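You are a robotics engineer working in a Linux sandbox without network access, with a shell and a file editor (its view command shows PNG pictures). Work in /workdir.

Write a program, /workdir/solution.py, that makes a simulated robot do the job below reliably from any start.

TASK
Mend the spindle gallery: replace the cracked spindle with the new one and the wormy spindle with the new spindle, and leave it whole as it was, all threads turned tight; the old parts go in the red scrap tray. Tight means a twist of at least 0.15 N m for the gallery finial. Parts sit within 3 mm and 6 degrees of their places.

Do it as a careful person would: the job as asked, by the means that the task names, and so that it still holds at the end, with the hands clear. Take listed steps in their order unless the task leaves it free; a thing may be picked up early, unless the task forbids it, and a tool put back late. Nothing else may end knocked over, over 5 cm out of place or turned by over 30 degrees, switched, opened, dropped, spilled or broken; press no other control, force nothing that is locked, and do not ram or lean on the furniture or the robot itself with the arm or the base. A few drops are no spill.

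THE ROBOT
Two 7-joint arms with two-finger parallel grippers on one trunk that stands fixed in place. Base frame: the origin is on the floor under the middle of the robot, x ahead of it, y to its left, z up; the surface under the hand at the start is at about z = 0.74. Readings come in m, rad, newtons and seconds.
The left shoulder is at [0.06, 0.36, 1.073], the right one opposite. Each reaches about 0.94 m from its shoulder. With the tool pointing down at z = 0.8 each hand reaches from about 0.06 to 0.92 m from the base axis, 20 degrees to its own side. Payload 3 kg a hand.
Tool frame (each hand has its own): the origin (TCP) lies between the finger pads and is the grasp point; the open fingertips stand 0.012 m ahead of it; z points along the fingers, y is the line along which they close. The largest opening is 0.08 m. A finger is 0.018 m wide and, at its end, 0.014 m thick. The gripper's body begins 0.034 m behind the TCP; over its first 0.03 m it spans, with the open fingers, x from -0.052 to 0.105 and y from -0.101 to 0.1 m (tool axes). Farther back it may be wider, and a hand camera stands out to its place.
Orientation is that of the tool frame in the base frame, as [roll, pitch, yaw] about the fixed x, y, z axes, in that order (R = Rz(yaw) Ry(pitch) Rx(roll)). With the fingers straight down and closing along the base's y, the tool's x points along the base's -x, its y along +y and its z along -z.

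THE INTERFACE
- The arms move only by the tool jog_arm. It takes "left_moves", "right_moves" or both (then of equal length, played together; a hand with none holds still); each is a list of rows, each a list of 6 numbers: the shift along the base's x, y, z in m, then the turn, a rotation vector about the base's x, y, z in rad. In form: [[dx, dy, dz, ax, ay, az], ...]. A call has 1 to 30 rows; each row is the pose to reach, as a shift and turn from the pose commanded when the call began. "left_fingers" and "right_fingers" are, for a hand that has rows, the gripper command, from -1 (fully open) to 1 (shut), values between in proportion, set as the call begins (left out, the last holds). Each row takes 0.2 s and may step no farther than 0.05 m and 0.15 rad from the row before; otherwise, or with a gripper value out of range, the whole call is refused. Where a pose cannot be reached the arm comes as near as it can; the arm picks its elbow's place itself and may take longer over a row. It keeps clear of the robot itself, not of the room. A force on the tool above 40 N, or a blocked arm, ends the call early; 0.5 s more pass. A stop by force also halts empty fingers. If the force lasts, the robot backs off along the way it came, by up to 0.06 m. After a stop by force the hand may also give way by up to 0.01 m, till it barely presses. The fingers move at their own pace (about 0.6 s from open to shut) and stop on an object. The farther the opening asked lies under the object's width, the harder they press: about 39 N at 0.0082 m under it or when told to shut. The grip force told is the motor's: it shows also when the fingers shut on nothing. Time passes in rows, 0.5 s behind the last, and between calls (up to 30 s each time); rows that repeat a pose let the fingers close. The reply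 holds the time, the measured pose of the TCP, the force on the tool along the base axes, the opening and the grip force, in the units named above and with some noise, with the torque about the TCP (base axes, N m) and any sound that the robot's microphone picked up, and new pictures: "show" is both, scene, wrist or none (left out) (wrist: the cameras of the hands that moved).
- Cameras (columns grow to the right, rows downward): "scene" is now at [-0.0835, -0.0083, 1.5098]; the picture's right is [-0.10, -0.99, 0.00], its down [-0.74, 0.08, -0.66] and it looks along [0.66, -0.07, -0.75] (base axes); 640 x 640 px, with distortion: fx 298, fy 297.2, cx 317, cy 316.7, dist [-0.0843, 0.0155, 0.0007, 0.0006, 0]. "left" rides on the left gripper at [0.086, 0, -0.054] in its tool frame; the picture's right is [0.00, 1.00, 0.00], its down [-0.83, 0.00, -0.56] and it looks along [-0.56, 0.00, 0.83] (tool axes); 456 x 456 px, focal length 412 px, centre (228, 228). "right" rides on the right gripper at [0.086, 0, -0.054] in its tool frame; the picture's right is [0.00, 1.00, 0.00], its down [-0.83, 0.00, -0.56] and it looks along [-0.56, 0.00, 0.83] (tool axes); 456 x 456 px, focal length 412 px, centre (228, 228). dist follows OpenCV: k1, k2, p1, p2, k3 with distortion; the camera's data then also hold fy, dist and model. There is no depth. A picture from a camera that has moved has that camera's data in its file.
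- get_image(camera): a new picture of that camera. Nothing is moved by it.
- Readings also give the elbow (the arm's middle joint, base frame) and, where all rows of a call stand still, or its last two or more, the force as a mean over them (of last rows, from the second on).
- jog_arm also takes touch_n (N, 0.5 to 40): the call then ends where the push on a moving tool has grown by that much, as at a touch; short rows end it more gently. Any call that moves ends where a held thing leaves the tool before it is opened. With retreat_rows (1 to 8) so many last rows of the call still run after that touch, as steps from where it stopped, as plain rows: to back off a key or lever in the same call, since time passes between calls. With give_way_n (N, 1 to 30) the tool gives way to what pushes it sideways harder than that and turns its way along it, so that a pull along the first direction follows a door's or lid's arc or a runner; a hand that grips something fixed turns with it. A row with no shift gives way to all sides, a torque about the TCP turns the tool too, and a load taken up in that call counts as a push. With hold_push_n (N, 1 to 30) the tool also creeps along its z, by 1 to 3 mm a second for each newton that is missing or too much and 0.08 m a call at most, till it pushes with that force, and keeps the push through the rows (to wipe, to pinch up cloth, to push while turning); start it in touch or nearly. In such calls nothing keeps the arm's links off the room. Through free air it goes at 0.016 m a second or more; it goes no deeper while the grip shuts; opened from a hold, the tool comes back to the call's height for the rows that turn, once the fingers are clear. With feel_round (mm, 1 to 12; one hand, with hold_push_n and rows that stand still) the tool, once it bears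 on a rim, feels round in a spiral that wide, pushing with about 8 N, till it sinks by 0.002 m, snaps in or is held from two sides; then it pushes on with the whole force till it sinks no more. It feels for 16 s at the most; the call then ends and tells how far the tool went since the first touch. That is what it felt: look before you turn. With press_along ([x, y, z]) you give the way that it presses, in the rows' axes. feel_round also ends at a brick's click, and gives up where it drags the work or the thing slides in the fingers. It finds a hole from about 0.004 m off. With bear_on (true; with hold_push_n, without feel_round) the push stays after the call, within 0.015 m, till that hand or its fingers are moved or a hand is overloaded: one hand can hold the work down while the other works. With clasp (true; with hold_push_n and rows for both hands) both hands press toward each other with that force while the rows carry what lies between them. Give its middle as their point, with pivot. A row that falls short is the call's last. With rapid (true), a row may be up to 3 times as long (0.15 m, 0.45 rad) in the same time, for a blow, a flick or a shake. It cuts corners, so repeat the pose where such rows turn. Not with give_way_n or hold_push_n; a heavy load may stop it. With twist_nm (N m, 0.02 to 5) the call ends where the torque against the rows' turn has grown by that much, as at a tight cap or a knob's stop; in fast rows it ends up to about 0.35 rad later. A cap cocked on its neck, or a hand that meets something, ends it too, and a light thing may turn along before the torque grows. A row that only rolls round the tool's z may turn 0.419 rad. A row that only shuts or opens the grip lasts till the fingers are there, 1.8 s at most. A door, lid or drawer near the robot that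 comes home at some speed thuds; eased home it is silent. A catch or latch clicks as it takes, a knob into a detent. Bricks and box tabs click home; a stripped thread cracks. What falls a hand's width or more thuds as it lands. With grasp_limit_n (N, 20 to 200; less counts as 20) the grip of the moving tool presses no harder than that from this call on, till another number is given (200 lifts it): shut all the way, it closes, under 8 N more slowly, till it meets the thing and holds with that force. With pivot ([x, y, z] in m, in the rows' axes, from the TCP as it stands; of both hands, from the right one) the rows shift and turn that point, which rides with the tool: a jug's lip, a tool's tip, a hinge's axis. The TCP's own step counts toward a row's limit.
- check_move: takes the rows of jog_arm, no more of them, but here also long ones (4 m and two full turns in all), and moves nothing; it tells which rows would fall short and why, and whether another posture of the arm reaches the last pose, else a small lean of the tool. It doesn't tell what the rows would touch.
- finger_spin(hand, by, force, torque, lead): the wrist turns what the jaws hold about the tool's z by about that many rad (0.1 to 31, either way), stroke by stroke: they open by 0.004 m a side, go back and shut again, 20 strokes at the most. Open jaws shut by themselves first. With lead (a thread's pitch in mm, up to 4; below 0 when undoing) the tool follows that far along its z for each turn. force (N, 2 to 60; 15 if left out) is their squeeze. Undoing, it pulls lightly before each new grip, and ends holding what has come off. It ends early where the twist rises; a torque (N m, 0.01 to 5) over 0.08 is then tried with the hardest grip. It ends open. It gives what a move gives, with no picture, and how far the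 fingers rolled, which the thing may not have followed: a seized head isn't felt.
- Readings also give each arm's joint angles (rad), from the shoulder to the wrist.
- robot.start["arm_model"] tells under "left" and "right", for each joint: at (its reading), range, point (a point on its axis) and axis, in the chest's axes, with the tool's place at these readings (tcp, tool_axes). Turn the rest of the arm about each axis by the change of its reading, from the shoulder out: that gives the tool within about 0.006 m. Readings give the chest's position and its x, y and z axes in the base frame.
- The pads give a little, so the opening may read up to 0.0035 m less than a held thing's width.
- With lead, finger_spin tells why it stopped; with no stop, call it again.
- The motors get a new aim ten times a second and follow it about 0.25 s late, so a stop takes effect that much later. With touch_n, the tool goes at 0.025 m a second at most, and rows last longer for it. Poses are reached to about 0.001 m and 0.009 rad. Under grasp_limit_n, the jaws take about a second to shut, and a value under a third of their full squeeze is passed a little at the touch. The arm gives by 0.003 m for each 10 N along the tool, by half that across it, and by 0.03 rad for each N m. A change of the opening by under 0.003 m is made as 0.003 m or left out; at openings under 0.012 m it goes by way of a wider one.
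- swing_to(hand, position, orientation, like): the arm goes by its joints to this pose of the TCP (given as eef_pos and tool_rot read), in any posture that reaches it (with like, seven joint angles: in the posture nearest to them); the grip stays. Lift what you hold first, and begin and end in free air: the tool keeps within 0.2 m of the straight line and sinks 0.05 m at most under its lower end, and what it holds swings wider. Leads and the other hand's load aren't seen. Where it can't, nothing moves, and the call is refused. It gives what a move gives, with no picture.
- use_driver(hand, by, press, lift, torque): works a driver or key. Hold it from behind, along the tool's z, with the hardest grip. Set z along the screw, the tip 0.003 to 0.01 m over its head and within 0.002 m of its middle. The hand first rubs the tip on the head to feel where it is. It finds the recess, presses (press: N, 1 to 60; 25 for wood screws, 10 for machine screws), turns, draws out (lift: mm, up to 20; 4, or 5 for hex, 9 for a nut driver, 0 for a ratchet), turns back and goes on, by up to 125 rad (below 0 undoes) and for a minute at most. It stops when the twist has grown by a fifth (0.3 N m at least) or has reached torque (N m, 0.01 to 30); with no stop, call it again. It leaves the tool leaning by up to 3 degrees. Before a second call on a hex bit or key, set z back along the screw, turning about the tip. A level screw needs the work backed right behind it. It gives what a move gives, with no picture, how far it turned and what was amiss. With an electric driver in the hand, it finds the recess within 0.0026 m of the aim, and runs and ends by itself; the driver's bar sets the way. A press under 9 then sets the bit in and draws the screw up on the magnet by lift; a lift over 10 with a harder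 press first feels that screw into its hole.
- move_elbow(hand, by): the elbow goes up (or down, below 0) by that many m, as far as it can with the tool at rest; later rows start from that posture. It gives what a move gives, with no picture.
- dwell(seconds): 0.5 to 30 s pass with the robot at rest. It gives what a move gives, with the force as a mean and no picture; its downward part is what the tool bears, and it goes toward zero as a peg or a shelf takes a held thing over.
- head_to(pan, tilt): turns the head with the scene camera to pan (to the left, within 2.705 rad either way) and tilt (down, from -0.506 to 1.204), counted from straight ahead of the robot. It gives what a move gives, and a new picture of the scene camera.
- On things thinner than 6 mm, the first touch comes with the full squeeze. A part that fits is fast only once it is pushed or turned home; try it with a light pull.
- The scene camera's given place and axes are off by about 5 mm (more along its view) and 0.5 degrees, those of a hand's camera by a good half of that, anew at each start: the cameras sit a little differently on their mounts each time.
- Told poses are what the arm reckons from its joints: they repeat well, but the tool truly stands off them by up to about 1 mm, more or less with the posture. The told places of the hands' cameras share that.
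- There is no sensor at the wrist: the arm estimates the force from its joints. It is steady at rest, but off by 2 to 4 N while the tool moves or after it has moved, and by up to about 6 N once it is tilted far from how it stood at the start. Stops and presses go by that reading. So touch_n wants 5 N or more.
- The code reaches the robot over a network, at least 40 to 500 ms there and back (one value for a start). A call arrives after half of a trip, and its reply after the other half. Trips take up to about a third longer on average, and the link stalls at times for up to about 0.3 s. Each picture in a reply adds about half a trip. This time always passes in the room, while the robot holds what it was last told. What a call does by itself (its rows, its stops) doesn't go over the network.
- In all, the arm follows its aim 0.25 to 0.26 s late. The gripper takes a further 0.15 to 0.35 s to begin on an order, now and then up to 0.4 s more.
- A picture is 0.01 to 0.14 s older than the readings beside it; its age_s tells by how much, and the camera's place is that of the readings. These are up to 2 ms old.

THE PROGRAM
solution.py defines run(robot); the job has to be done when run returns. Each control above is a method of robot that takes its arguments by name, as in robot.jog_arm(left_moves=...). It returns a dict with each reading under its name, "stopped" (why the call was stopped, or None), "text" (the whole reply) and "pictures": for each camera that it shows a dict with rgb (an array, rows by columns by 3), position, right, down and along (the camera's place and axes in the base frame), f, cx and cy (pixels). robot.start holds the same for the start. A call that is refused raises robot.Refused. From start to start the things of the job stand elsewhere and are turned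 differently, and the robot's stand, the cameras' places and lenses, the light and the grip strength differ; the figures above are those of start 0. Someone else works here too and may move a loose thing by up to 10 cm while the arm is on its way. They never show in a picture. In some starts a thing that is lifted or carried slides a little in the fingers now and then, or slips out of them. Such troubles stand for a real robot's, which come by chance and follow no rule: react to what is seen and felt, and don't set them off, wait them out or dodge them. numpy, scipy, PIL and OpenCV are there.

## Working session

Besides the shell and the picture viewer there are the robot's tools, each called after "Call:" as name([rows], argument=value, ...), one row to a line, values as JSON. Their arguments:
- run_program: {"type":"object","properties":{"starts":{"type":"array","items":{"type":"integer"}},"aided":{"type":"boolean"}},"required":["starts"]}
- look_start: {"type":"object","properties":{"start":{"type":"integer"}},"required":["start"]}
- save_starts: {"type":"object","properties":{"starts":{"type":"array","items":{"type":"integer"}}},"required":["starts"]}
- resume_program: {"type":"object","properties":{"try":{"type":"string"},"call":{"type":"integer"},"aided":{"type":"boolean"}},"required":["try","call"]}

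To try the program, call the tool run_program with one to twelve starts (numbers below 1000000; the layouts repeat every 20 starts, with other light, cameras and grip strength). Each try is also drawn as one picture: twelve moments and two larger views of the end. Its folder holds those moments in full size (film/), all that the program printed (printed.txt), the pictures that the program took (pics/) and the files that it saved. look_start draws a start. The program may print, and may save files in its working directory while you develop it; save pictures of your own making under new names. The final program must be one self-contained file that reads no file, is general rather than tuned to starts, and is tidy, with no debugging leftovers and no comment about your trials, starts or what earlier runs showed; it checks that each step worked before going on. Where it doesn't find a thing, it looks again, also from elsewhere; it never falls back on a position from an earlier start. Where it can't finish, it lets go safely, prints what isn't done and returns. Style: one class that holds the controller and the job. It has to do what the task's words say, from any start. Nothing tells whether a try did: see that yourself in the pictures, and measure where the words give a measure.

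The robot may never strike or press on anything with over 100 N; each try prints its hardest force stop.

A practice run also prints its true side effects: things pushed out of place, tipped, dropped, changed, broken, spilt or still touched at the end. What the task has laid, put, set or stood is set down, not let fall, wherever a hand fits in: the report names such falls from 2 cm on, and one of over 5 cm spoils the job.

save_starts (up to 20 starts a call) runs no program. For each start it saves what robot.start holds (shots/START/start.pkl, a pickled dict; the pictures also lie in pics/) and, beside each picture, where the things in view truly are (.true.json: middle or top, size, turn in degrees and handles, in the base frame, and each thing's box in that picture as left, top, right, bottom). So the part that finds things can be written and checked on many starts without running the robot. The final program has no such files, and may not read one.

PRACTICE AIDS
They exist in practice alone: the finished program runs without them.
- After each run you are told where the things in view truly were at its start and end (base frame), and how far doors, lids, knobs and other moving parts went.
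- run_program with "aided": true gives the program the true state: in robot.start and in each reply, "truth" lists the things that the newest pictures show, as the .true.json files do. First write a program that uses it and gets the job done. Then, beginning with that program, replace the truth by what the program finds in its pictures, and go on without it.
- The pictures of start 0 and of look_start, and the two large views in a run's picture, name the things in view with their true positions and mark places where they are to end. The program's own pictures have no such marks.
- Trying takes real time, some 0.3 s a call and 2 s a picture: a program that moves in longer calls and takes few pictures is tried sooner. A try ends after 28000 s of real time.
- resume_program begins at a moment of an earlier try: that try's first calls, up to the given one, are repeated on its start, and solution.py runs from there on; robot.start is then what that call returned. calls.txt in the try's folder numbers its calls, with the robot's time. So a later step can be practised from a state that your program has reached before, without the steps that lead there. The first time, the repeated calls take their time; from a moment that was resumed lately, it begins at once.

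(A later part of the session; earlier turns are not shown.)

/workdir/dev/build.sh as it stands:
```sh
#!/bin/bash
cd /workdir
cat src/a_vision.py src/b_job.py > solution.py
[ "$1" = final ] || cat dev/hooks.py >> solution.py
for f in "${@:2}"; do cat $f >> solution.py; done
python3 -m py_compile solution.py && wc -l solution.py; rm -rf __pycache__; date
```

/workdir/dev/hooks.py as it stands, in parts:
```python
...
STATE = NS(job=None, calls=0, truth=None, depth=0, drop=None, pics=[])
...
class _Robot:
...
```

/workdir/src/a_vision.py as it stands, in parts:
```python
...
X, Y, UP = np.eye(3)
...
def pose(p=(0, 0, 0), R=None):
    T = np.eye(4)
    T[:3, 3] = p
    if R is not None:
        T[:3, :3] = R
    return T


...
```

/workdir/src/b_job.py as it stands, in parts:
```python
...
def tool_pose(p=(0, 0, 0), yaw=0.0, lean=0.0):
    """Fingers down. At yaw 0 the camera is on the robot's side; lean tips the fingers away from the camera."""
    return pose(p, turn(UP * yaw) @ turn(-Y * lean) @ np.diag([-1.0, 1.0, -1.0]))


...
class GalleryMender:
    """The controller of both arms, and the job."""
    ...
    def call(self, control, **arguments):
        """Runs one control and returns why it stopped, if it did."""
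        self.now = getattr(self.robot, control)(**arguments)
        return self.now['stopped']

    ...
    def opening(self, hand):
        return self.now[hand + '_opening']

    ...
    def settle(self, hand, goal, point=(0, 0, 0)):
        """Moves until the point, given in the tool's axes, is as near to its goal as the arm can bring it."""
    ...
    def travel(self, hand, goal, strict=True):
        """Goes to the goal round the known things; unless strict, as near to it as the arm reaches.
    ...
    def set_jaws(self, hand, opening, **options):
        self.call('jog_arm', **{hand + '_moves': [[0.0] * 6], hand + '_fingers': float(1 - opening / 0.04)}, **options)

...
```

View /tmp/m214.png

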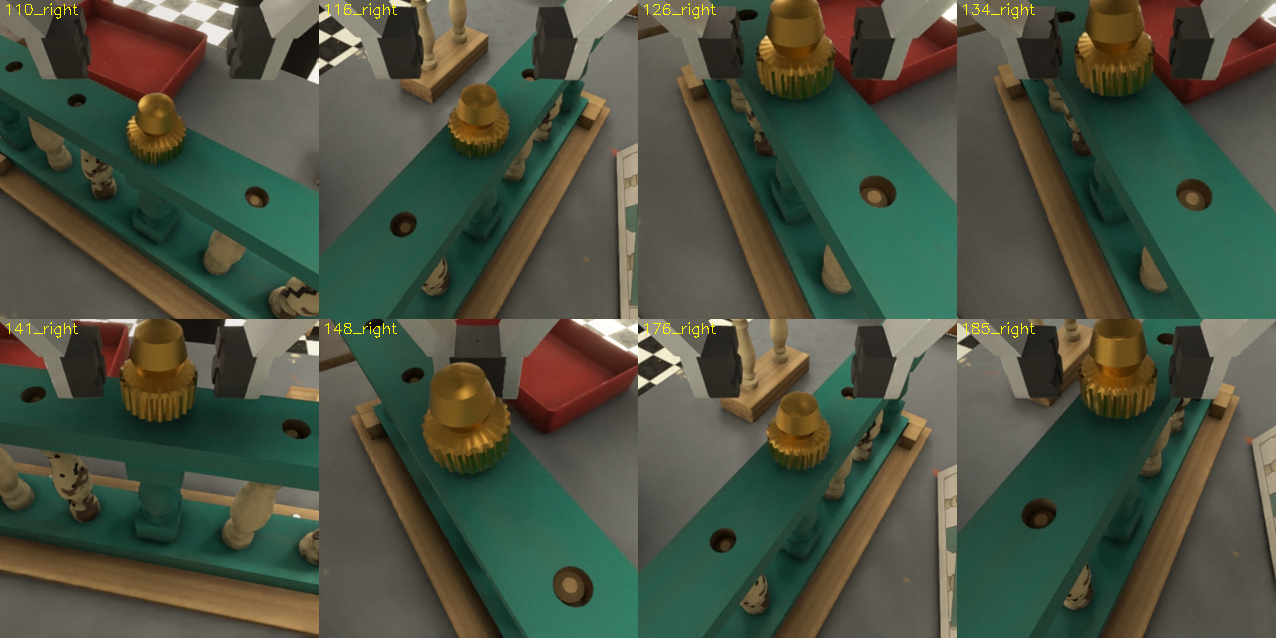

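```bash
cd /workdir && cat dev/x_tight.py; ls runs | sed 's/_start.*//' | uniq -c | tr '\n' ' '; grep -l "x_tight\|def tight\|undo" runs/*/solution.py 2>/dev/null | head -5; for s in 210 211 212 213 214 215 216 217 218 219; do echo "== $s"; n=$(grep -n finger_spin runs/053_start$s/calls.txt | tail -1 | cut -d: -f1); sed -n "$n,\$p" runs/053_start$s/calls.txt | sed 's/ s jog_arm//; s/ s get_image/p/' | tr '\n' ';'; echo; done
```

```text
def run(robot):
    job = GalleryMender(_Robot(robot)); h = job.holder = 'right'
    t = {o['name']: o for o in robot.start['truth'] if 'centre' in o}
    c = np.array(t['gallery finial']['centre']) * [1, 1, 0] + [0, 0, 0.876]
    job.base = pose(c - [0, 0, 0.124])
    job.park('left'); job.park(h)
    def yaw():
        return [o['yaw'] for o in job.robot.get_image(camera=h)['truth'] if 'finial' in o['name'] and 'centre' in o]
    def tz(): return job.now[h + '_torque'][2]
    def roll(angle, n, **k):
        y0 = tool_yaw(job.tool(h))
        s = job.call('jog_arm', **{h + '_moves': [[0.0, 0, 0, 0, 0, angle * (i + 1) / n] for i in range(n)]}, **k)
        return '%.3f Tz %.2f %s %s' % (wrap(tool_yaw(job.tool(h)) - y0), tz(), (s or '')[:14], job.now.get('sound', ''))
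    job.set_jaws(h, 0.04)
    job.travel(h, tool_pose(c + 0.05 * UP, 0.3)); job.settle(h, tool_pose(c + 0.014 * UP, 0.3))
    print('free', roll(-0.3, 8, twist_nm=0.3), '|', roll(0.3, 8, twist_nm=0.3))
    job.set_jaws(h, 0); print('grip', job.now[h + '_gripper_force'], yaw())
    print('undo', [(roll(0.04, 1), yaw()) for _ in range(4)], roll(1.0, 10), yaw())
    job.set_jaws(h, 0.04); roll(0.2, 3); roll(-0.2, 3); job.set_jaws(h, 0)
    print('loose test', roll(-0.6, 15, twist_nm=0.3), yaw())
    print('to seat', roll(-1.2, 30, twist_nm=0.3), yaw())
    print('again', roll(-1.2, 30, twist_nm=0.3), yaw())
    print('steps', [(roll(-0.04, 1), yaw()) for _ in range(5)])
    print('slip', roll(-0.5, 12), yaw(), roll(0.5, 12, twist_nm=0.3), yaw())
      1 002       1 003       1 004       1 005       1 006       1 007       1 008       1 009      10 011       3 012       1 013       1 014       6 015       2 016      12 017      12 018       8 019       8 020      12 021      10 022      10 023      10 024       8 030      11 031       8 032       6 033      12 034       1 035       1 036      10 037      10 038       1 039       1 040       8 041       1 042       1 043       2 044       1 045      10 046      10 047       2 048       1 049       1 050       1 051       1 052      10 053 runs/012_start40/solution.py
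runs/012_start44/solution.py
runs/012_start45/solution.py
runs/014_start0/solution.py
runs/015_start41/solution.py
== 210
368 1011.0 s finger_spin;369 1011.2p;370 1012.4;371 1013.3;372 1014.2;373 1015.2;374 1016.1;375 1017.6;376 1018.8;377 1020.1;378 1021.3;379 1023.0;380 1024.5;381 1026.4;382 1027.9;383 1031.2;384 1032.3;385 1032.5p;386 1034.7;387 1036.5;388 1037.4;389 1037.6p;390 1039.8;391 1043.1;
== 211
337 855.9 s finger_spin;338 855.9p;339 856.9;340 857.6;341 858.4;342 859.2;343 862.2;344 863.1;345 864.3;346 865.5;347 866.9;348 868.2;349 869.2;350 870.4;351 872.0;352 872.7;353 872.8p;354 874.7;355 876.0;356 876.8;357 876.9p;358 878.8;359 881.9;
== 212
343 876.4 s finger_spin;344 876.5p;345 877.5;346 878.3;347 879.1;348 879.9;349 880.7;350 883.7;351 884.7;352 886.1;353 887.2;354 888.6;355 889.8;356 890.8;357 892.2;358 894.0;359 894.8;360 894.9p;361 896.7;362 898.1;363 898.9;364 899.0p;365 900.8;366 903.6;
== 213
380 1100.3 s finger_spin;381 1100.6p;382 1101.8;383 1102.8;384 1103.8;385 1104.8;386 1105.8;387 1107.4;388 1108.6;389 1110.0;390 1111.3;391 1112.9;392 1114.3;393 1115.5;394 1117.1;395 1119.6;396 1120.6;397 1120.8p;398 1123.1;399 1124.7;400 1125.7;401 1126.0p;402 1128.2;403 1131.7;
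== 214
437 1220.8 s finger_spin;438 1221.1p;439 1222.2;440 1223.2;441 1224.1;442 1225.0;443 1226.0;444 1227.5;445 1228.8;446 1230.1;447 1233.5;448 1235.0;449 1236.3;450 1237.4;451 1238.8;452 1241.2;453 1242.9;454 1243.2p;455 1245.3;456 1246.8;457 1247.9;458 1248.1p;459 1250.2;460 1253.9;
== 215
351 900.2 s finger_spin;352 900.3p;353 901.2;354 902.0;355 902.7;356 903.5;357 904.2;358 905.6;359 906.6;360 907.7;361 911.2;362 912.5;363 913.7;364 914.6;365 915.8;366 918.1;367 919.6;368 919.7p;369 921.5;370 922.9;371 923.6;372 923.7p;373 925.6;374 928.8;
== 216
418 1075.0 s finger_spin;419 1075.1p;420 1076.1;421 1077.3;422 1078.4;423 1079.6;424 1080.8;425 1082.2;426 1083.9;427 1084.9;428 1086.3;429 1091.2;430 1092.0;431 1092.1p;432 1094.0;433 1095.5;434 1096.5;435 1096.6p;436 1098.5;437 1101.5;438 1102.8 s swing_to;
== 217
398 1079.2 s finger_spin;399 1079.6p;400 1080.9;401 1081.9;402 1082.9;403 1084.0;404 1085.0;405 1086.6;406 1087.9;407 1089.3;408 1093.0;409 1094.6;410 1096.0;411 1097.2;412 1098.7;413 1100.7;414 1101.7;415 1102.0p;416 1104.3;417 1106.0;418 1107.0;419 1107.4p;420 1109.6;421 1113.4;
== 218
400 1084.7 s finger_spin;401 1084.9p;402 1086.0;403 1086.8;404 1089.1;405 1090.2;406 1091.7;407 1092.8;408 1094.3;409 1095.6;410 1096.7;411 1097.9;412 1099.6;413 1100.5;414 1100.7p;415 1102.7;416 1104.2;417 1105.1;418 1105.2p;419 1107.2;420 1110.3;
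== 219
342 996.9 s finger_spin;343 997.1p;344 998.2;345 999.1;346 999.9;347 1000.8;348 1001.7;349 1003.1;350 1004.2;351 1005.6;352 1008.1;353 1009.6;354 1010.7;355 1011.7;356 1013.2;357 1015.3;358 1016.1;359 1016.3p;360 1018.4;361 1019.8;362 1020.7;363 1020.9p;364 1022.9;365 1026.2;
```

```bash
cd /workdir && cat dev/x_resume.py; cat runs/014_start0/printed.txt | cut -c1-700; cat runs/013*/printed.txt | cut -c1-700
```

```text
def run(robot):
    job = GalleryMender(_Robot(robot)); STATE.job = job; job.fitter = 'left'; hand = job.holder = 'right'
    job.rail.shaft = pose(R=np.array([-UP, X * SIDE[job.holder], -Y * SIDE[job.holder]]).T)
    job.cast['right'] = np.zeros(2); job.undone = []
    def leaflet(x, y, yaw):
        R = turn(UP * np.radians(yaw + 90))
        return pose(np.array([x, y, 0.74]) - 0.0965 * R[:, 0], R @ turn(Y * LEAFLET_LEAN))
    if robot.start['time'] > 600:
        job.mount['right'] = np.array([-0.0025, 0.001, 0.0111, -0.0011, 0.0024, -0.0056])
        job.base = pose([0.7689, -0.0547, 0.7525]); job.table = 0.7405; job.stand = pose([.6156, .1055, .7405]); job.stocked = []
        job.tray = pose([.6307, -.1608, .7405], turn(UP * np.radians(4.2))); job.stud = pose([0.7692, -0.0541, 0.8765]); job.leaflet = leaflet(1.023, -0.066, -99)
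        f = job.finial; f.home = False; f.grip = tool_pose([0, 0, 14 * MM]); f.width = 0.026; f.hang = 0.03; job.load[hand] = f
        job.persist(hand, job.refit_finial); job.park(hand)
    else:
        job.mount['right'] = np.array([-0.0006, 0.0008, 0.0051, -0.0015, 0.0003, 0.0029])
        job.base = pose([0.6205, 0.0451, 0.7522]); job.table = 0.7402; job.stand = pose([.465, .205, .7402])
        job.tray = pose([.47, -.081, .7402], turn(UP * np.radians(4))); job.leaflet = leaflet(0.886, 0.025, -79)
        job.finial.home = job.rail.home = False; job.finial.T = pose([0.481, 0.066, 0.7402]); job.rail.last_seen = job.base @ at(0, -80, RAIL_Z + 30)
        job.jog(hand, raised(job.tool(hand), 0.03), 0.01, touch_n=20)
        job.persist(hand, job.remove_rail)
        job.persist(hand, job.refit_rail); job.park(hand)
posture ([-0.02, -0.6, -0.11, 2.57, -0.07, 1.17, -0.08], [-0.052, 0.367, 1.3799])
 old 0.7 []
 old 0.5 []
 new 0.1 [(2, -52), (5, -52)]
 new 0.3 []
 new 0.5 []
posture ([0.92, -0.96, -0.84, 2.52, -0.67, 1.42, 0.46], [-0.0291, 0.5781, 1.299])
 old 0.7 []
 old 0.5 []
 new 0.1 [(2, -52), (5, -52)]
 new 0.3 []
 new 0.5 []
posture ([1.18, -1.24, -0.94, 2.48, -0.87, 1.66, 0.66], [0.0139, 0.647, 1.2221])
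 old 0.7 []
 old 0.5 []
 new 0.1 [(2, -52), (5, -52)]
 new 0.3 []
 new 0.5 []
([0.83, -0.89, -0.79, 2.53, -0.6, 1.37, 0.4], [-0.0369, 0.555, 1.317])
([1.12, -1.16, -0.92, 2.49, -0.82, 1.59, 0.61], [0.001, 0.6321, 1.2441]) 173.4
[{'name': 'gallery finial', 'centre': [0.62, 0.046, 0.897], 'size': [0.026, 0.026, 0.03], 'yaw': -143.0, 'tilt': 0, 'foot_top_z': [0.882, 0.912]}]
start [('top rail', [0.62, 0.046, 0.869], -90.0, 0), ('gallery f', [0.62, 0.046, 0.897], -143.0, 0), ('gallery b', [0.62, 0.046, 0.817], -90.0, 0)]
    [0.619, 0.0453, 0.8999] 1.239 F [1.2, 0.2, 1.1] T [0.01, -0.05, 0.08] 0.0391 None
    [0.6198, 0.0451, 0.901] -1.567 F [0.5, 0.1, 0.7] T [-0.05, -0.08, -0.02] 0.0391 None
back [('top rail', [0.62, 0.046, 0.869], -90.0, 0), ('gallery f', [0.62, 0.046, 0.897], -143.0, 0), ('gallery b', [0.62, 0.046, 0.817], -90.0, 0)]
    [0.6198, 0.0454, 0.9007] -1.557 F [1.5, 0.2, 0.9] T [-0.09, -0.03, 0.0] 0.0248 None
shut [('top rail', [0.62, 0.046, 0.869], -90.0, 0), ('gallery f', [0.619, 0.046, 0.897], -143.0, 0), ('gallery b', [0.62, 0.046, 0.817], -90.0, 0)]
    [0.6195, 0.0449, 0.9007] -1.173 F [2.6, 0.0, 1.9] T [0.3, -0.09, -0.2] 0.0243 None
turn [('top rail', [0.62, 0.046, 0.869], -90.0, 0), ('gallery f', [0.619, 0.046, 0.897], -143.0, 0), ('gallery b', [0.619, 0.046, 0.817], -90.0, 0)]
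    [0.6191, 0.0457, 0.9007] -0.76 F [3.1, 0.2, 0.9] T [0.15, -0.21, 0.2] 0.0247 None
turn [('top rail', [0.62, 0.046, 0.869], -90.0, 0), ('gallery f', [0.619, 0.046, 0.897], -143.0, 0), ('gallery b', [0.62, 0.046, 0.817], -90.0, 0)]
    [0.6193, 0.0458, 0.9006] -0.372 F [2.0, -0.3, 0.5] T [0.07, -0.02, -0.07] 0.0247 None
turn [('top rail', [0.62, 0.046, 0.869], -90.0, 0), ('gallery f', [0.62, 0.046, 0.897], -143.0, 0), ('gallery b', [0.62, 0.046, 0.817], -90.0, 0)]
    [0.6193, 0.0455, 0.9044] -0.363 F [1.0, -0.2, -0.8] T [0.05, 0.11, -0.04] 0.0247 None
pull [('top rail', [0.62, 0.045, 0.869], -90.0, 0), ('gallery f', [0.62, 0.045, 0.901], -142.0, 0), ('gallery b', [0.62, 0.045, 0.817], -90.0, 0)]
    [0.6194, 0.0452, 0.904] 0.037 F [0.0, -0.7, -0.9] T [0.16, 0.07, 0.16] 0.0247 None
turn [('top rail', [0.62, 0.045, 0.869], -90.0, 0), ('gallery f', [0.62, 0.046, 0.899], -114.0, 2), ('gallery b', [0.62, 0.045, 0.817], -90.0, 0)]
    [0.6193, 0.045, 0.9041] 0.44 F [1.5, 0.3, 0.2] T [-0.07, 0.01, 0.05] 0.0247 None
turn [('top rail', [0.62, 0.045, 0.869], -90.0, 0), ('gallery f', [0.62, 0.045, 0.899], -91.0, 2), ('gallery b', [0.62, 0.045, 0.817], -90.0, 0)]
    [0.6192, 0.045, 0.904] 0.841 F [0.7, -0.1, 1.3] T [-0.09, 0.17, 0.03] 0.0247 None
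turn [('top rail', [0.62, 0.045, 0.869], -90.0, 0), ('gallery f', [0.619, 0.046, 0.899], -68.0, 2), ('gallery b', [0.62, 0.046, 0.817], -90.0, 0)]
    [0.619, 0.0451, 0.9079] 0.841 F [0.7, -0.5, 0.7] T [0.07, 0.21, -0.04] 0.0247 None
pull [('top rail', [0.62, 0.045, 0.869], -90.0, 0), ('gallery f', [0.619, 0.046, 0.903], -68.0, 2), ('gallery b', [0.62, 0.046, 0.817], -90.0, 0)]
```

```bash
cd /workdir && cat > dev/x_twist.py <<'E'

def run(robot):
    job = GalleryMender(_Robot(robot)); STATE.job = job; h = job.holder = 'right'; job.fitter = 'left'
    def truth(camera):
        return {o['name']: o for o in job.robot.get_image(camera=camera)['truth'] if 'centre' in o}
    c = np.array(truth('scene')['gallery finial']['centre']) * [1, 1, 0] + [0, 0, 0.876]
    job.base = pose(c - [0, 0, 0.124])
    def yaw():
        t = truth(h); return (t['gallery finial']['yaw'] - t['top rail']['yaw']) % 360
    def tz():
        job.call('dwell', seconds=0.6); return job.now[h + '_torque'][2]
    def roll(angle):
        job.call('jog_arm', **{h + '_moves': [[0.0, 0, 0, 0, 0, angle]]}); return '%.2f@%d' % (tz(), yaw())
    job.set_jaws(h, 0.04)
    job.travel(h, tool_pose(c + 0.05 * UP, 0.3)); job.settle(h, tool_pose(c + 0.014 * UP, 0.3))
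    print('open jaws, tightening way:', *[roll(-0.03) for _ in range(4)])
    job.set_jaws(h, 0, grasp_limit_n=200); print('gripped: %.2f@%d' % (tz(), yaw()), job.now[h + '_gripper_force'])
    print('tightening way:', *[roll(-0.03) for _ in range(9)])
    job.set_jaws(h, 0.04)
    print('open jaws, undoing way:', *[roll(0.03) for _ in range(4)])
    job.set_jaws(h, 0); print('gripped: %.2f@%d' % (tz(), yaw()))
    print('undoing way:', *[roll(0.03) for _ in range(14)])
E
dev/build.sh dev dev/x_twist.py
```

```text
1903 solution.py
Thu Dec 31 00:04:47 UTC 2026
```

Call:
resume_program(try="053_start214", call=460, aided=true)

```text
start 214: the program ran to its end; ended at 1349 s after 106 calls; force stops 0; side effects: gallery finial is still touched; picture: runs/054_start214/film.png
truly, at the start (base frame, m): spindle middle [0.515, 0.235, 0.808], turned -90.0 degrees; spindle middle [0.67, 0.097, 0.818], turned -90.0 degrees; spindle middle [0.515, 0.175, 0.808], turned -90.0 degrees; spindle middle [0.67, -0.057, 0.818], turned -90.0 degrees; top rail middle [0.67, 0.045, 0.869], turned -90.0 degrees; gallery finial middle [0.67, 0.045, 0.891], turned -90.0 degrees; cracked spindle middle [0.67, 0.147, 0.818], turned -90.0 degrees; wormy spindle middle [0.67, -0.007, 0.818], turned -90.0 degrees; scrap tray top [0.497, -0.13, 0.744], turned -86.0 degrees; red scrap tray middle [0.497, -0.13, 0.757], turned -86.0 degrees; gallery base middle [0.67, 0.045, 0.817], turned -90.0 degrees; red tape gun middle [0.614, 0.484, 0.769], turned 10.0 degrees
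truly, at the end (base frame, m): spindle middle [0.67, -0.007, 0.818], turned -91.0 degrees; spindle middle [0.67, 0.098, 0.818], turned -89.0 degrees; spindle middle [0.67, 0.148, 0.818], turned -90.0 degrees; spindle middle [0.671, -0.056, 0.818], turned -89.0 degrees; top rail middle [0.669, 0.046, 0.869], turned -90.0 degrees; gallery finial middle [0.67, 0.046, 0.891], turned -85.0 degrees; cracked spindle middle [0.501, -0.122, 0.754], turned -26.0 degrees; wormy spindle middle [0.481, -0.103, 0.754], turned -27.0 degrees; scrap tray top [0.497, -0.13, 0.744], turned -86.0 degrees; gallery base middle [0.67, 0.046, 0.817], turned -90.0 degrees; spindle gallery leaflet middle [0.902, 0.026, 0.873], turned -70.0 degrees; red scrap tray middle [0.497, -0.13, 0.757], turned -86.0 degrees; red tape gun middle [0.614, 0.484, 0.769], turned 10.0 degrees
open jaws, tightening way: -0.02@0 -0.07@0 -0.02@0 -0.10@0
gripped: -0.08@0 27.2
tightening way: 0.25@0 0.09@0 0.11@0 0.07@0 0.08@0 0.17@0 0.16@0 0.08@359 0.14@359
open jaws, undoing way: -0.02@359 -0.04@359 -0.03@359 -0.05@359
gripped: 0.09@359
undoing way: -0.14@0 0.08@0 -0.09@0 0.09@0 0.13@0 0.05@0 -0.09@0 -0.15@0 -0.14@0 -0.23@0 -0.31@0 -0.25@2 -0.12@4 -0.12@5
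```

```bash
cd /workdir && for f in $(grep -l "loose test" runs/*/printed.txt); do echo $f; cut -c1-900 $f; done; grep -h "twist_nm" runs/04[168]_*/log.txt | sed 's/.*Tz/Tz/; s/q \[[^]]*\]//; s/(right hand).*//; s/(left hand).*//' | head -40;  grep -h "fing r\|fing l" runs/046_*/log.txt | grep "'by': 31" | sed 's/.*Tz/Tz/; s/q \[[^]]*\]//' | cut -c1-330 | grep -v "no stop" | head -30
```

```text
runs/016_start42/printed.txt
free -0.300 Tz -0.08   | 0.294 Tz -0.08  
grip 26.1 [-90.0]
undo [('0.043 Tz -0.18  ', [-88.0]), ('0.036 Tz -0.10  ', [-86.0]), ('0.040 Tz -0.18  ', [-83.0]), ('0.046 Tz -0.10  ', [-81.0])] 0.998 Tz 0.01   [-24.0]
loose test -0.598 Tz -0.24   [-58.0]
to seat -0.487 Tz 0.07 stopped in row  [-86.0]
again -1.197 Tz 0.16   [-103.0]
steps [('-0.042 Tz 0.16  ', [-103.0]), ('-0.031 Tz 0.18  ', [-103.0]), ('-0.046 Tz 0.16  ', [-103.0]), ('-0.036 Tz 0.17  ', [-103.0]), ('-0.046 Tz 0.05  ', [-104.0])]
slip -0.498 Tz 0.16   [-104.0] 0.041 Tz -0.04 stopped in row  [-103.0]
runs/016_start44/printed.txt
free -0.301 Tz 0.04   | 0.306 Tz 0.05  
grip 43.3 [-90.0]
undo [('0.033 Tz -0.02  ', [-88.0]), ('0.046 Tz 0.04  ', [-86.0]), ('0.036 Tz 0.20  ', [-84.0]), ('0.039 Tz 0.20  ', [-81.0])] 1.003 Tz 0.08   [-24.0]
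loose test -0.595 Tz -0.11   [-58.0]
to seat -0.445 Tz 0.13 stopped in row  [-84.0]
again -0.373 Tz 0.09 stopped in row  [-103.0]
steps [('-0.024 Tz 0.39  ', [-103.0]), ('-0.037 Tz 0.51  ', [-104.0]), ('-0.038 Tz 0.46  ', [-104.0]), ('-0.040 Tz 0.51  ', [-105.0]), ('-0.044 Tz 0.49  ', [-105.0])]
slip -0.496 Tz 0.64   [-105.0] 0.072 Tz 0.18 stopped in row  [-105.0]
Tz 0.16 o 0.0248 28.6 
Tz 0.15 o 0.0251 29.1 
Tz 0.21 o 0.0251 29.3 
Tz -0.11 o 0.0251 29.5  !! stopped in row 4 
Tz -0.1 o 0.0245 29.2  !! stopped in row 2 
Tz 0.19 o 0.0249 33.1 
Tz -0.06 o 0.0252 32.3  !! stopped in row 3 
Tz -0.04 o 0.0245 33.4  !! stopped in row 10 
Tz 0.28 o 0.0252 33.6 
Tz 0.04 o 0.0246 33.9  !! stopped in row 4 
Tz -0.17 o 0.0252 26.8  !! stopped in row 3 
Tz 0.14 o 0.0248 32.7 
Tz -0.29 o 0.0248 33.1  !! stopped in row 6 
Tz -0.07 o 0.0246 28.3  !! stops so far: 1, the hardest at 111 N stopped in row 10 
Tz -0.03 o 0.0245 25.4  !! stopped in row 9 
Tz -0.22 o 0.0246 30.9  !! stopped in row 2 
Tz -0.03 o 0.0246 27.6  !! stopped in row 9 
Tz -0.02 o 0.0253 35.0  !! stopped in row 4 
Tz -0.08 o 0.0245 27.7  !! stopped in row 10 
Tz -0.11 o 0.0248 27.2  !! stopped in row 2 
Tz -0.22 o 0.0251 35.0  !! stopped in row 2 
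Tz -0.25 o 0.0248 35.3  !! stopped in row 3 
Tz 0.04 o 0.0252 27.7  !! stopped in row 4 
Tz -0.17 o 0.0249 23.6  !! stopped in row 8 
Tz 0.22 o 0.0255 28.0 
Tz -0.09 o 0.0245 28.0  !! stopped in row 2 
Tz 0.12 o 0.0245 22.5  !! stopped in row 8 
Tz -0.03 o 0.0387 0.1  !! fingers rolled: 17.453 strokes: 7
Tz -0.08 o 0.0388 0.1  !! fingers rolled: 15.533 strokes: 6
Tz 0.06 o 0.0386 0.0  !! fingers rolled: 4.992 strokes: 4 stopped: the twist at the wrist rose to the torque asked for
Tz -0.07 o 0.039 0.1  !! fingers rolled: 17.453 strokes: 7
Tz -0.03 o 0.039 0.1  !! fingers rolled: 15.708 strokes: 6
Tz -0.02 o 0.039 0.1  !! fingers rolled: 7.54 strokes: 5 stopped: the twist at the wrist rose to the torque asked for
Tz 0.02 o 0.0406 0.1  !! fingers rolled: 17.279 strokes: 7
Tz 0.02 o 0.0395 0.0  !! fingers rolled: 15.533 strokes: 6
Tz 0.12 o 0.0395 0.1  !! fingers rolled: 6.999 strokes: 5 stopped: the twist at the wrist rose to the torque asked for
Tz 0.08 o 0.0386 0.1  !! fingers rolled: 17.453 strokes: 7
Tz 0.11 o 0.0389 0.1  !! fingers rolled: 15.708 strokes: 6
Tz 0.06 o 0.0391 0.1  !! fingers rolled: 5.096 strokes: 4 stopped: the twist at the wrist rose to the torque asked for
Tz -0.3 o 0.0387 0.1  !! fingers rolled: 17.279 strokes: 7
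Tz 0.05 o 0.0391 0.0  !! fingers rolled: 15.708 strokes: 6
Tz 0.04 o 0.0394 0.0  !! fingers rolled: 7.261 strokes: 5 stopped: the twist at the wrist rose to the torque asked for
Tz 0.06 o 0.0387 0.0  !! fingers rolled: 17.279 strokes: 7
Tz 0.08 o 0.0387 0.1  !! fingers rolled: 15.708 strokes: 6
Tz 0.03 o 0.0394 0.0  !! fingers rolled: 7.243 strokes: 5 stopped: it turns too hard, or the strokes slip, at about 0.29 N m
Tz -0.07 o 0.0387 0.0  !! fingers rolled: 17.453 strokes: 7
Tz -0.06 o 0.0387 0.0  !! fingers rolled: 15.708 strokes: 6
Tz -0.08 o 0.0386 0.0  !! fingers rolled: 5.411 strokes: 5 stopped: the twist at the wrist rose to the torque asked for
Tz 0.05 o 0.0389 0.0  !! fingers rolled: 17.453 strokes: 7
Tz 0.03 o 0.0389 0.0  !! fingers rolled: 15.708 strokes: 6
Tz -0.06 o 0.0386 0.1  !! fingers rolled: 9.704 strokes: 8 stopped: the twist at the wrist rose to the torque asked for
Tz 0.04 o 0.0387 0.1  !! fingers rolled: 17.453 strokes: 7
Tz 0.04 o 0.0387 0.1  !! fingers rolled: 15.708 strokes: 6
Tz 0.04 o 0.0385 0.1  !! fingers rolled: 5.253 strokes: 4 stopped: the twist at the wrist rose to the torque asked for
Tz 0.1 o 0.0389 0.0  !! fingers rolled: 17.279 strokes: 7
Tz 0.05 o 0.0389 0.1  !! fingers rolled: 15.708 strokes: 6
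Tz -0.02 o 0.0389 0.1  !! fingers rolled: 5.166 strokes: 5 stopped: the twist at the wrist rose to the torque asked for
```

Call:
resume_program(try="053_start210", call=391, aided=true)

```text
start 210: the program ran to its end; ended at 1146 s after 109 calls; force stops 0; side effects: gallery finial is still touched; picture: runs/055_start210/film.png
truly, at the start (base frame, m): spindle middle [0.465, 0.185, 0.808], turned -90.0 degrees; spindle middle [0.62, 0.047, 0.818], turned -90.0 degrees; spindle middle [0.465, 0.125, 0.808], turned -90.0 degrees; spindle middle [0.62, -0.107, 0.818], turned -90.0 degrees; top rail middle [0.62, -0.005, 0.869], turned -90.0 degrees; gallery finial middle [0.62, -0.005, 0.891], turned -90.0 degrees; cracked spindle middle [0.62, 0.097, 0.818], turned -90.0 degrees; wormy spindle middle [0.62, -0.057, 0.818], turned -90.0 degrees; scrap tray top [0.456, -0.154, 0.744], turned -75.0 degrees; gallery base middle [0.62, -0.005, 0.817], turned -90.0 degrees; red scrap tray middle [0.456, -0.154, 0.757], turned -75.0 degrees; red tape gun middle [0.564, 0.434, 0.769], turned 10.0 degrees
truly, at the end (base frame, m): spindle middle [0.619, -0.057, 0.818], turned -89.0 degrees; spindle middle [0.619, 0.047, 0.818], turned -90.0 degrees; spindle middle [0.62, 0.097, 0.818], turned -91.0 degrees; spindle middle [0.619, -0.107, 0.818], turned -91.0 degrees; top rail middle [0.62, -0.004, 0.869], turned -90.0 degrees; gallery finial middle [0.619, -0.005, 0.891], turned 51.0 degrees; cracked spindle middle [0.448, -0.145, 0.754], turned -134.0 degrees; wormy spindle middle [0.477, -0.126, 0.754], turned 30.0 degrees; scrap tray top [0.456, -0.154, 0.744], turned -75.0 degrees; gallery base middle [0.619, -0.005, 0.817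], turned -90.0 degrees; red scrap tray middle [0.456, -0.154, 0.757], turned -75.0 degrees; spindle gallery leaflet middle [0.911, 0.11, 0.873], turned -89.0 degrees; red tape gun middle [0.564, 0.434, 0.769], turned 10.0 degrees; brown carton right bottom flap middle [0.442, 0.655, 0.745], turned to -0.0 degrees (shut 90.0, open 0.0); brown carton back bottom flap middle [0.438, 0.685, 0.751], turned to 0.0 degrees (shut 90.0, open 0.0)
truly, parts that move: brown carton right bottom flap turns from 90 (shut) to 0 (open) degrees: -0 at the start, -0 to -0 on the way, -0 at the end; brown carton back bottom flap turns from 90 (shut) to 0 (open) degrees: 0 at the start, 0 to 0 on the way, 0 at the end
open jaws, tightening way: 0.04@140 0.04@140 0.07@140 0.13@140
gripped: 0.01@140 29.4
tightening way: 0.29@140 0.13@140 0.05@140 0.32@140 0.26@140 0.27@140 0.15@140 0.07@140 0.01@140
open jaws, undoing way: 0.02@140 0.05@140 0.16@140 0.12@140
gripped: 0.22@140
undoing way: 0.19@140 -0.02@140 -0.06@140 -0.08@140 0.19@140 0.15@140 0.15@140 -0.05@140 -0.09@140 -0.10@140 -0.01@140 0.04@141 -0.22@141 -0.09@141
```

Call:
resume_program(try="053_start213", call=403, aided=true)

```text
start 213: the program ran to its end; ended at 1238 s after 109 calls; force stops 0; side effects: gallery finial is still touched; picture: runs/056_start213/film.png
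truly, at the start (base frame, m): spindle middle [0.465, 0.185, 0.808], turned -90.0 degrees; spindle middle [0.62, 0.047, 0.818], turned -90.0 degrees; spindle middle [0.465, 0.125, 0.808], turned -90.0 degrees; spindle middle [0.62, -0.107, 0.818], turned -90.0 degrees; top rail middle [0.62, -0.005, 0.869], turned -90.0 degrees; gallery finial middle [0.62, -0.005, 0.891], turned -90.0 degrees; cracked spindle middle [0.62, 0.097, 0.818], turned -90.0 degrees; wormy spindle middle [0.62, -0.057, 0.818], turned -90.0 degrees; scrap tray top [0.467, -0.104, 0.744], turned -95.0 degrees; red scrap tray middle [0.467, -0.104, 0.757], turned -95.0 degrees; gallery base middle [0.62, -0.005, 0.817], turned -90.0 degrees; red tape gun middle [0.564, 0.434, 0.769], turned 10.0 degrees
truly, at the end (base frame, m): spindle middle [0.619, -0.056, 0.818], turned -91.0 degrees; spindle middle [0.619, 0.048, 0.818], turned -97.0 degrees; spindle middle [0.62, 0.098, 0.818], turned -93.0 degrees; spindle middle [0.619, -0.106, 0.818], turned -105.0 degrees; top rail middle [0.619, -0.004, 0.869], turned -90.0 degrees; gallery finial middle [0.619, -0.004, 0.891], turned -41.0 degrees; cracked spindle middle [0.453, -0.108, 0.754], turned -170.0 degrees; wormy spindle middle [0.495, -0.089, 0.754], turned 175.0 degrees; scrap tray top [0.467, -0.104, 0.744], turned -95.0 degrees; gallery base middle [0.619, -0.004, 0.817], turned -90.0 degrees; red scrap tray middle [0.467, -0.104, 0.757], turned -95.0 degrees; spindle gallery leaflet middle [0.897, 0.066, 0.873], turned -92.0 degrees; red tape gun middle [0.564, 0.434, 0.769], turned 10.0 degrees; brown carton right bottom flap middle [0.442, 0.655, 0.745], turned to -0.0 degrees (shut 90.0, open 0.0); brown carton back bottom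 flap middle [0.438, 0.685, 0.751], turned to 0.0 degrees (shut 90.0, open 0.0); brown carton right wall middle [0.53, 0.655, 0.745], turned to 2.0 degrees (shut 90.0, open 0.0)
truly, parts that move: brown carton right bottom flap turns from 90 (shut) to 0 (open) degrees: -0 at the start, -0 to -0 on the way, -0 at the end; brown carton back bottom flap turns from 90 (shut) to 0 (open) degrees: 0 at the start, 0 to 0 on the way, 0 at the end; brown carton right wall turns from 90 (shut) to 0 (open) degrees: 2 at the start, 2 to 2 on the way, 2 at the end
open jaws, tightening way: 0.00@49 -0.02@49 -0.01@49 -0.07@49
gripped: -0.08@49 25.1
tightening way: 0.01@48 0.00@48 0.00@48 0.12@48 -0.07@48 -0.08@48 0.02@48 -0.01@48 -0.24@48
open jaws, undoing way: -0.08@48 -0.06@48 0.03@48 0.03@48
gripped: 0.12@48
undoing way: -0.02@48 -0.08@48 -0.02@48 -0.01@48 -0.11@49 0.08@49 -0.06@49 -0.08@49 -0.18@49 0.04@49 -0.12@49 0.10@49 0.19@49 -0.02@49
```

```bash
cd /workdir && cat > dev/x_twist.py <<'E'

def run(robot):
    job = GalleryMender(_Robot(robot)); STATE.job = job; h = job.holder = 'right'; job.fitter = 'left'
    def truth(camera):
        return {o['name']: o for o in job.robot.get_image(camera=camera)['truth'] if 'centre' in o}
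    c = np.array(truth('scene')['gallery finial']['centre']) * [1, 1, 0] + [0, 0, 0.876]
    job.base = pose(c - [0, 0, 0.124])
    def yaw():
        t = truth(h); return (t['gallery finial']['yaw'] - t['top rail']['yaw']) % 360
    def rolls(angle, count):
        out = []
        for _ in range(count):
            job.call('jog_arm', **{h + '_moves': [[0.0, 0, 0, 0, 0, angle]]}); out.append(job.now[h + '_torque'][2])
        return '%s mean %.2f @%d' % (np.round(out, 2), np.mean(out), yaw())
    job.set_jaws(h, 0.04)
    job.travel(h, tool_pose(c + 0.05 * UP, 0.3)); job.settle(h, tool_pose(c + 0.014 * UP, 0.3))
    print('open, undoing:', rolls(0.12, 6))
    print('open, tightening:', rolls(-0.12, 6))
    job.set_jaws(h, 0, grasp_limit_n=200); print('grip', job.now[h + '_gripper_force'], job.opening(h))
    print('shut, undoing:', rolls(0.12, 6))
    print('shut, tightening:', rolls(-0.12, 6))
    for by, torque in ((1.0, 1.0), (-0.5, 1.0)):
        job.call('finger_spin', hand=h, by=by, force=60, torque=torque, lead=float(np.sign(by)))
        print(by, [l for l in job.now['text'].split('\n') if not l.startswith(('left_', 'right_', 'chest', 'head', 'time'))], yaw())
E
dev/build.sh dev dev/x_twist.py
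```

```text
1905 solution.py
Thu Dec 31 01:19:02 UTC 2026
```

Call:
resume_program(try="053_start213", call=403, aided=true)

```text
start 213: the program ran to its end; ended at 1186 s after 42 calls; force stops 0; side effects: none; picture: runs/057_start213/film.png
truly, at the start (base frame, m): spindle middle [0.465, 0.185, 0.808], turned -90.0 degrees; spindle middle [0.62, 0.047, 0.818], turned -90.0 degrees; spindle middle [0.465, 0.125, 0.808], turned -90.0 degrees; spindle middle [0.62, -0.107, 0.818], turned -90.0 degrees; top rail middle [0.62, -0.005, 0.869], turned -90.0 degrees; gallery finial middle [0.62, -0.005, 0.891], turned -90.0 degrees; cracked spindle middle [0.62, 0.097, 0.818], turned -90.0 degrees; wormy spindle middle [0.62, -0.057, 0.818], turned -90.0 degrees; scrap tray top [0.467, -0.104, 0.744], turned -95.0 degrees; red scrap tray middle [0.467, -0.104, 0.757], turned -95.0 degrees; gallery base middle [0.62, -0.005, 0.817], turned -90.0 degrees; red tape gun middle [0.564, 0.434, 0.769], turned 10.0 degrees
truly, at the end (base frame, m): spindle middle [0.62, -0.057, 0.818], turned -91.0 degrees; spindle middle [0.619, 0.047, 0.818], turned -97.0 degrees; spindle middle [0.62, 0.097, 0.818], turned -93.0 degrees; spindle middle [0.62, -0.107, 0.818], turned -105.0 degrees; top rail middle [0.62, -0.006, 0.869], turned -90.0 degrees; gallery finial middle [0.62, -0.005, 0.891], turned -41.0 degrees; cracked spindle middle [0.453, -0.108, 0.754], turned -170.0 degrees; wormy spindle middle [0.495, -0.089, 0.754], turned 175.0 degrees; scrap tray top [0.467, -0.104, 0.744], turned -95.0 degrees; gallery base middle [0.62, -0.005, 0.817], turned -90.0 degrees; red scrap tray middle [0.467, -0.104, 0.757], turned -95.0 degrees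; spindle gallery leaflet middle [0.897, 0.066, 0.873], turned -92.0 degrees; red tape gun middle [0.564, 0.434, 0.769], turned 10.0 degrees; brown carton right bottom flap middle [0.442, 0.655, 0.745], turned to -0.0 degrees (shut 90.0, open 0.0); brown carton back bottom flap middle [0.438, 0.685, 0.751], turned to 0.0 degrees (shut 90.0, open 0.0); brown carton right wall middle [0.53, 0.655, 0.745], turned to 2.0 degrees (shut 90.0, open 0.0)
truly, parts that move: brown carton right bottom flap turns from 90 (shut) to 0 (open) degrees: -0 at the start, -0 to -0 on the way, -0 at the end; brown carton back bottom flap turns from 90 (shut) to 0 (open) degrees: 0 at the start, 0 to 0 on the way, 0 at the end; brown carton right wall turns from 90 (shut) to 0 (open) degrees: 2 at the start, 2 to 2 on the way, 2 at the end
open, undoing: [0.03 0.   0.01 0.03 0.13 0.1 ] mean 0.05 @49
open, tightening: [-0.05  0.01 -0.09 -0.08 -0.04  0.06] mean -0.03 @49
grip 24.7 0.0251
shut, undoing: [-0.23 -0.15 -0.33 -0.33 -0.28 -0.21] mean -0.26 @49
shut, tightening: [ 0.04 -0.06 -0.02  0.18  0.39  0.21] mean 0.12 @49
1.0 ['fingers rolled: 0.995', 'strokes: 1'] 48.0
-0.5 ['fingers rolled: -0.506', 'strokes: 1'] 49.0
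```

```bash
cd /workdir && dev/build.sh final && cmp solution.py runs/053_start210/solution.py && echo identical
```

```text
1786 solution.py
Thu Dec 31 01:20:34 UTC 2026
identical
```

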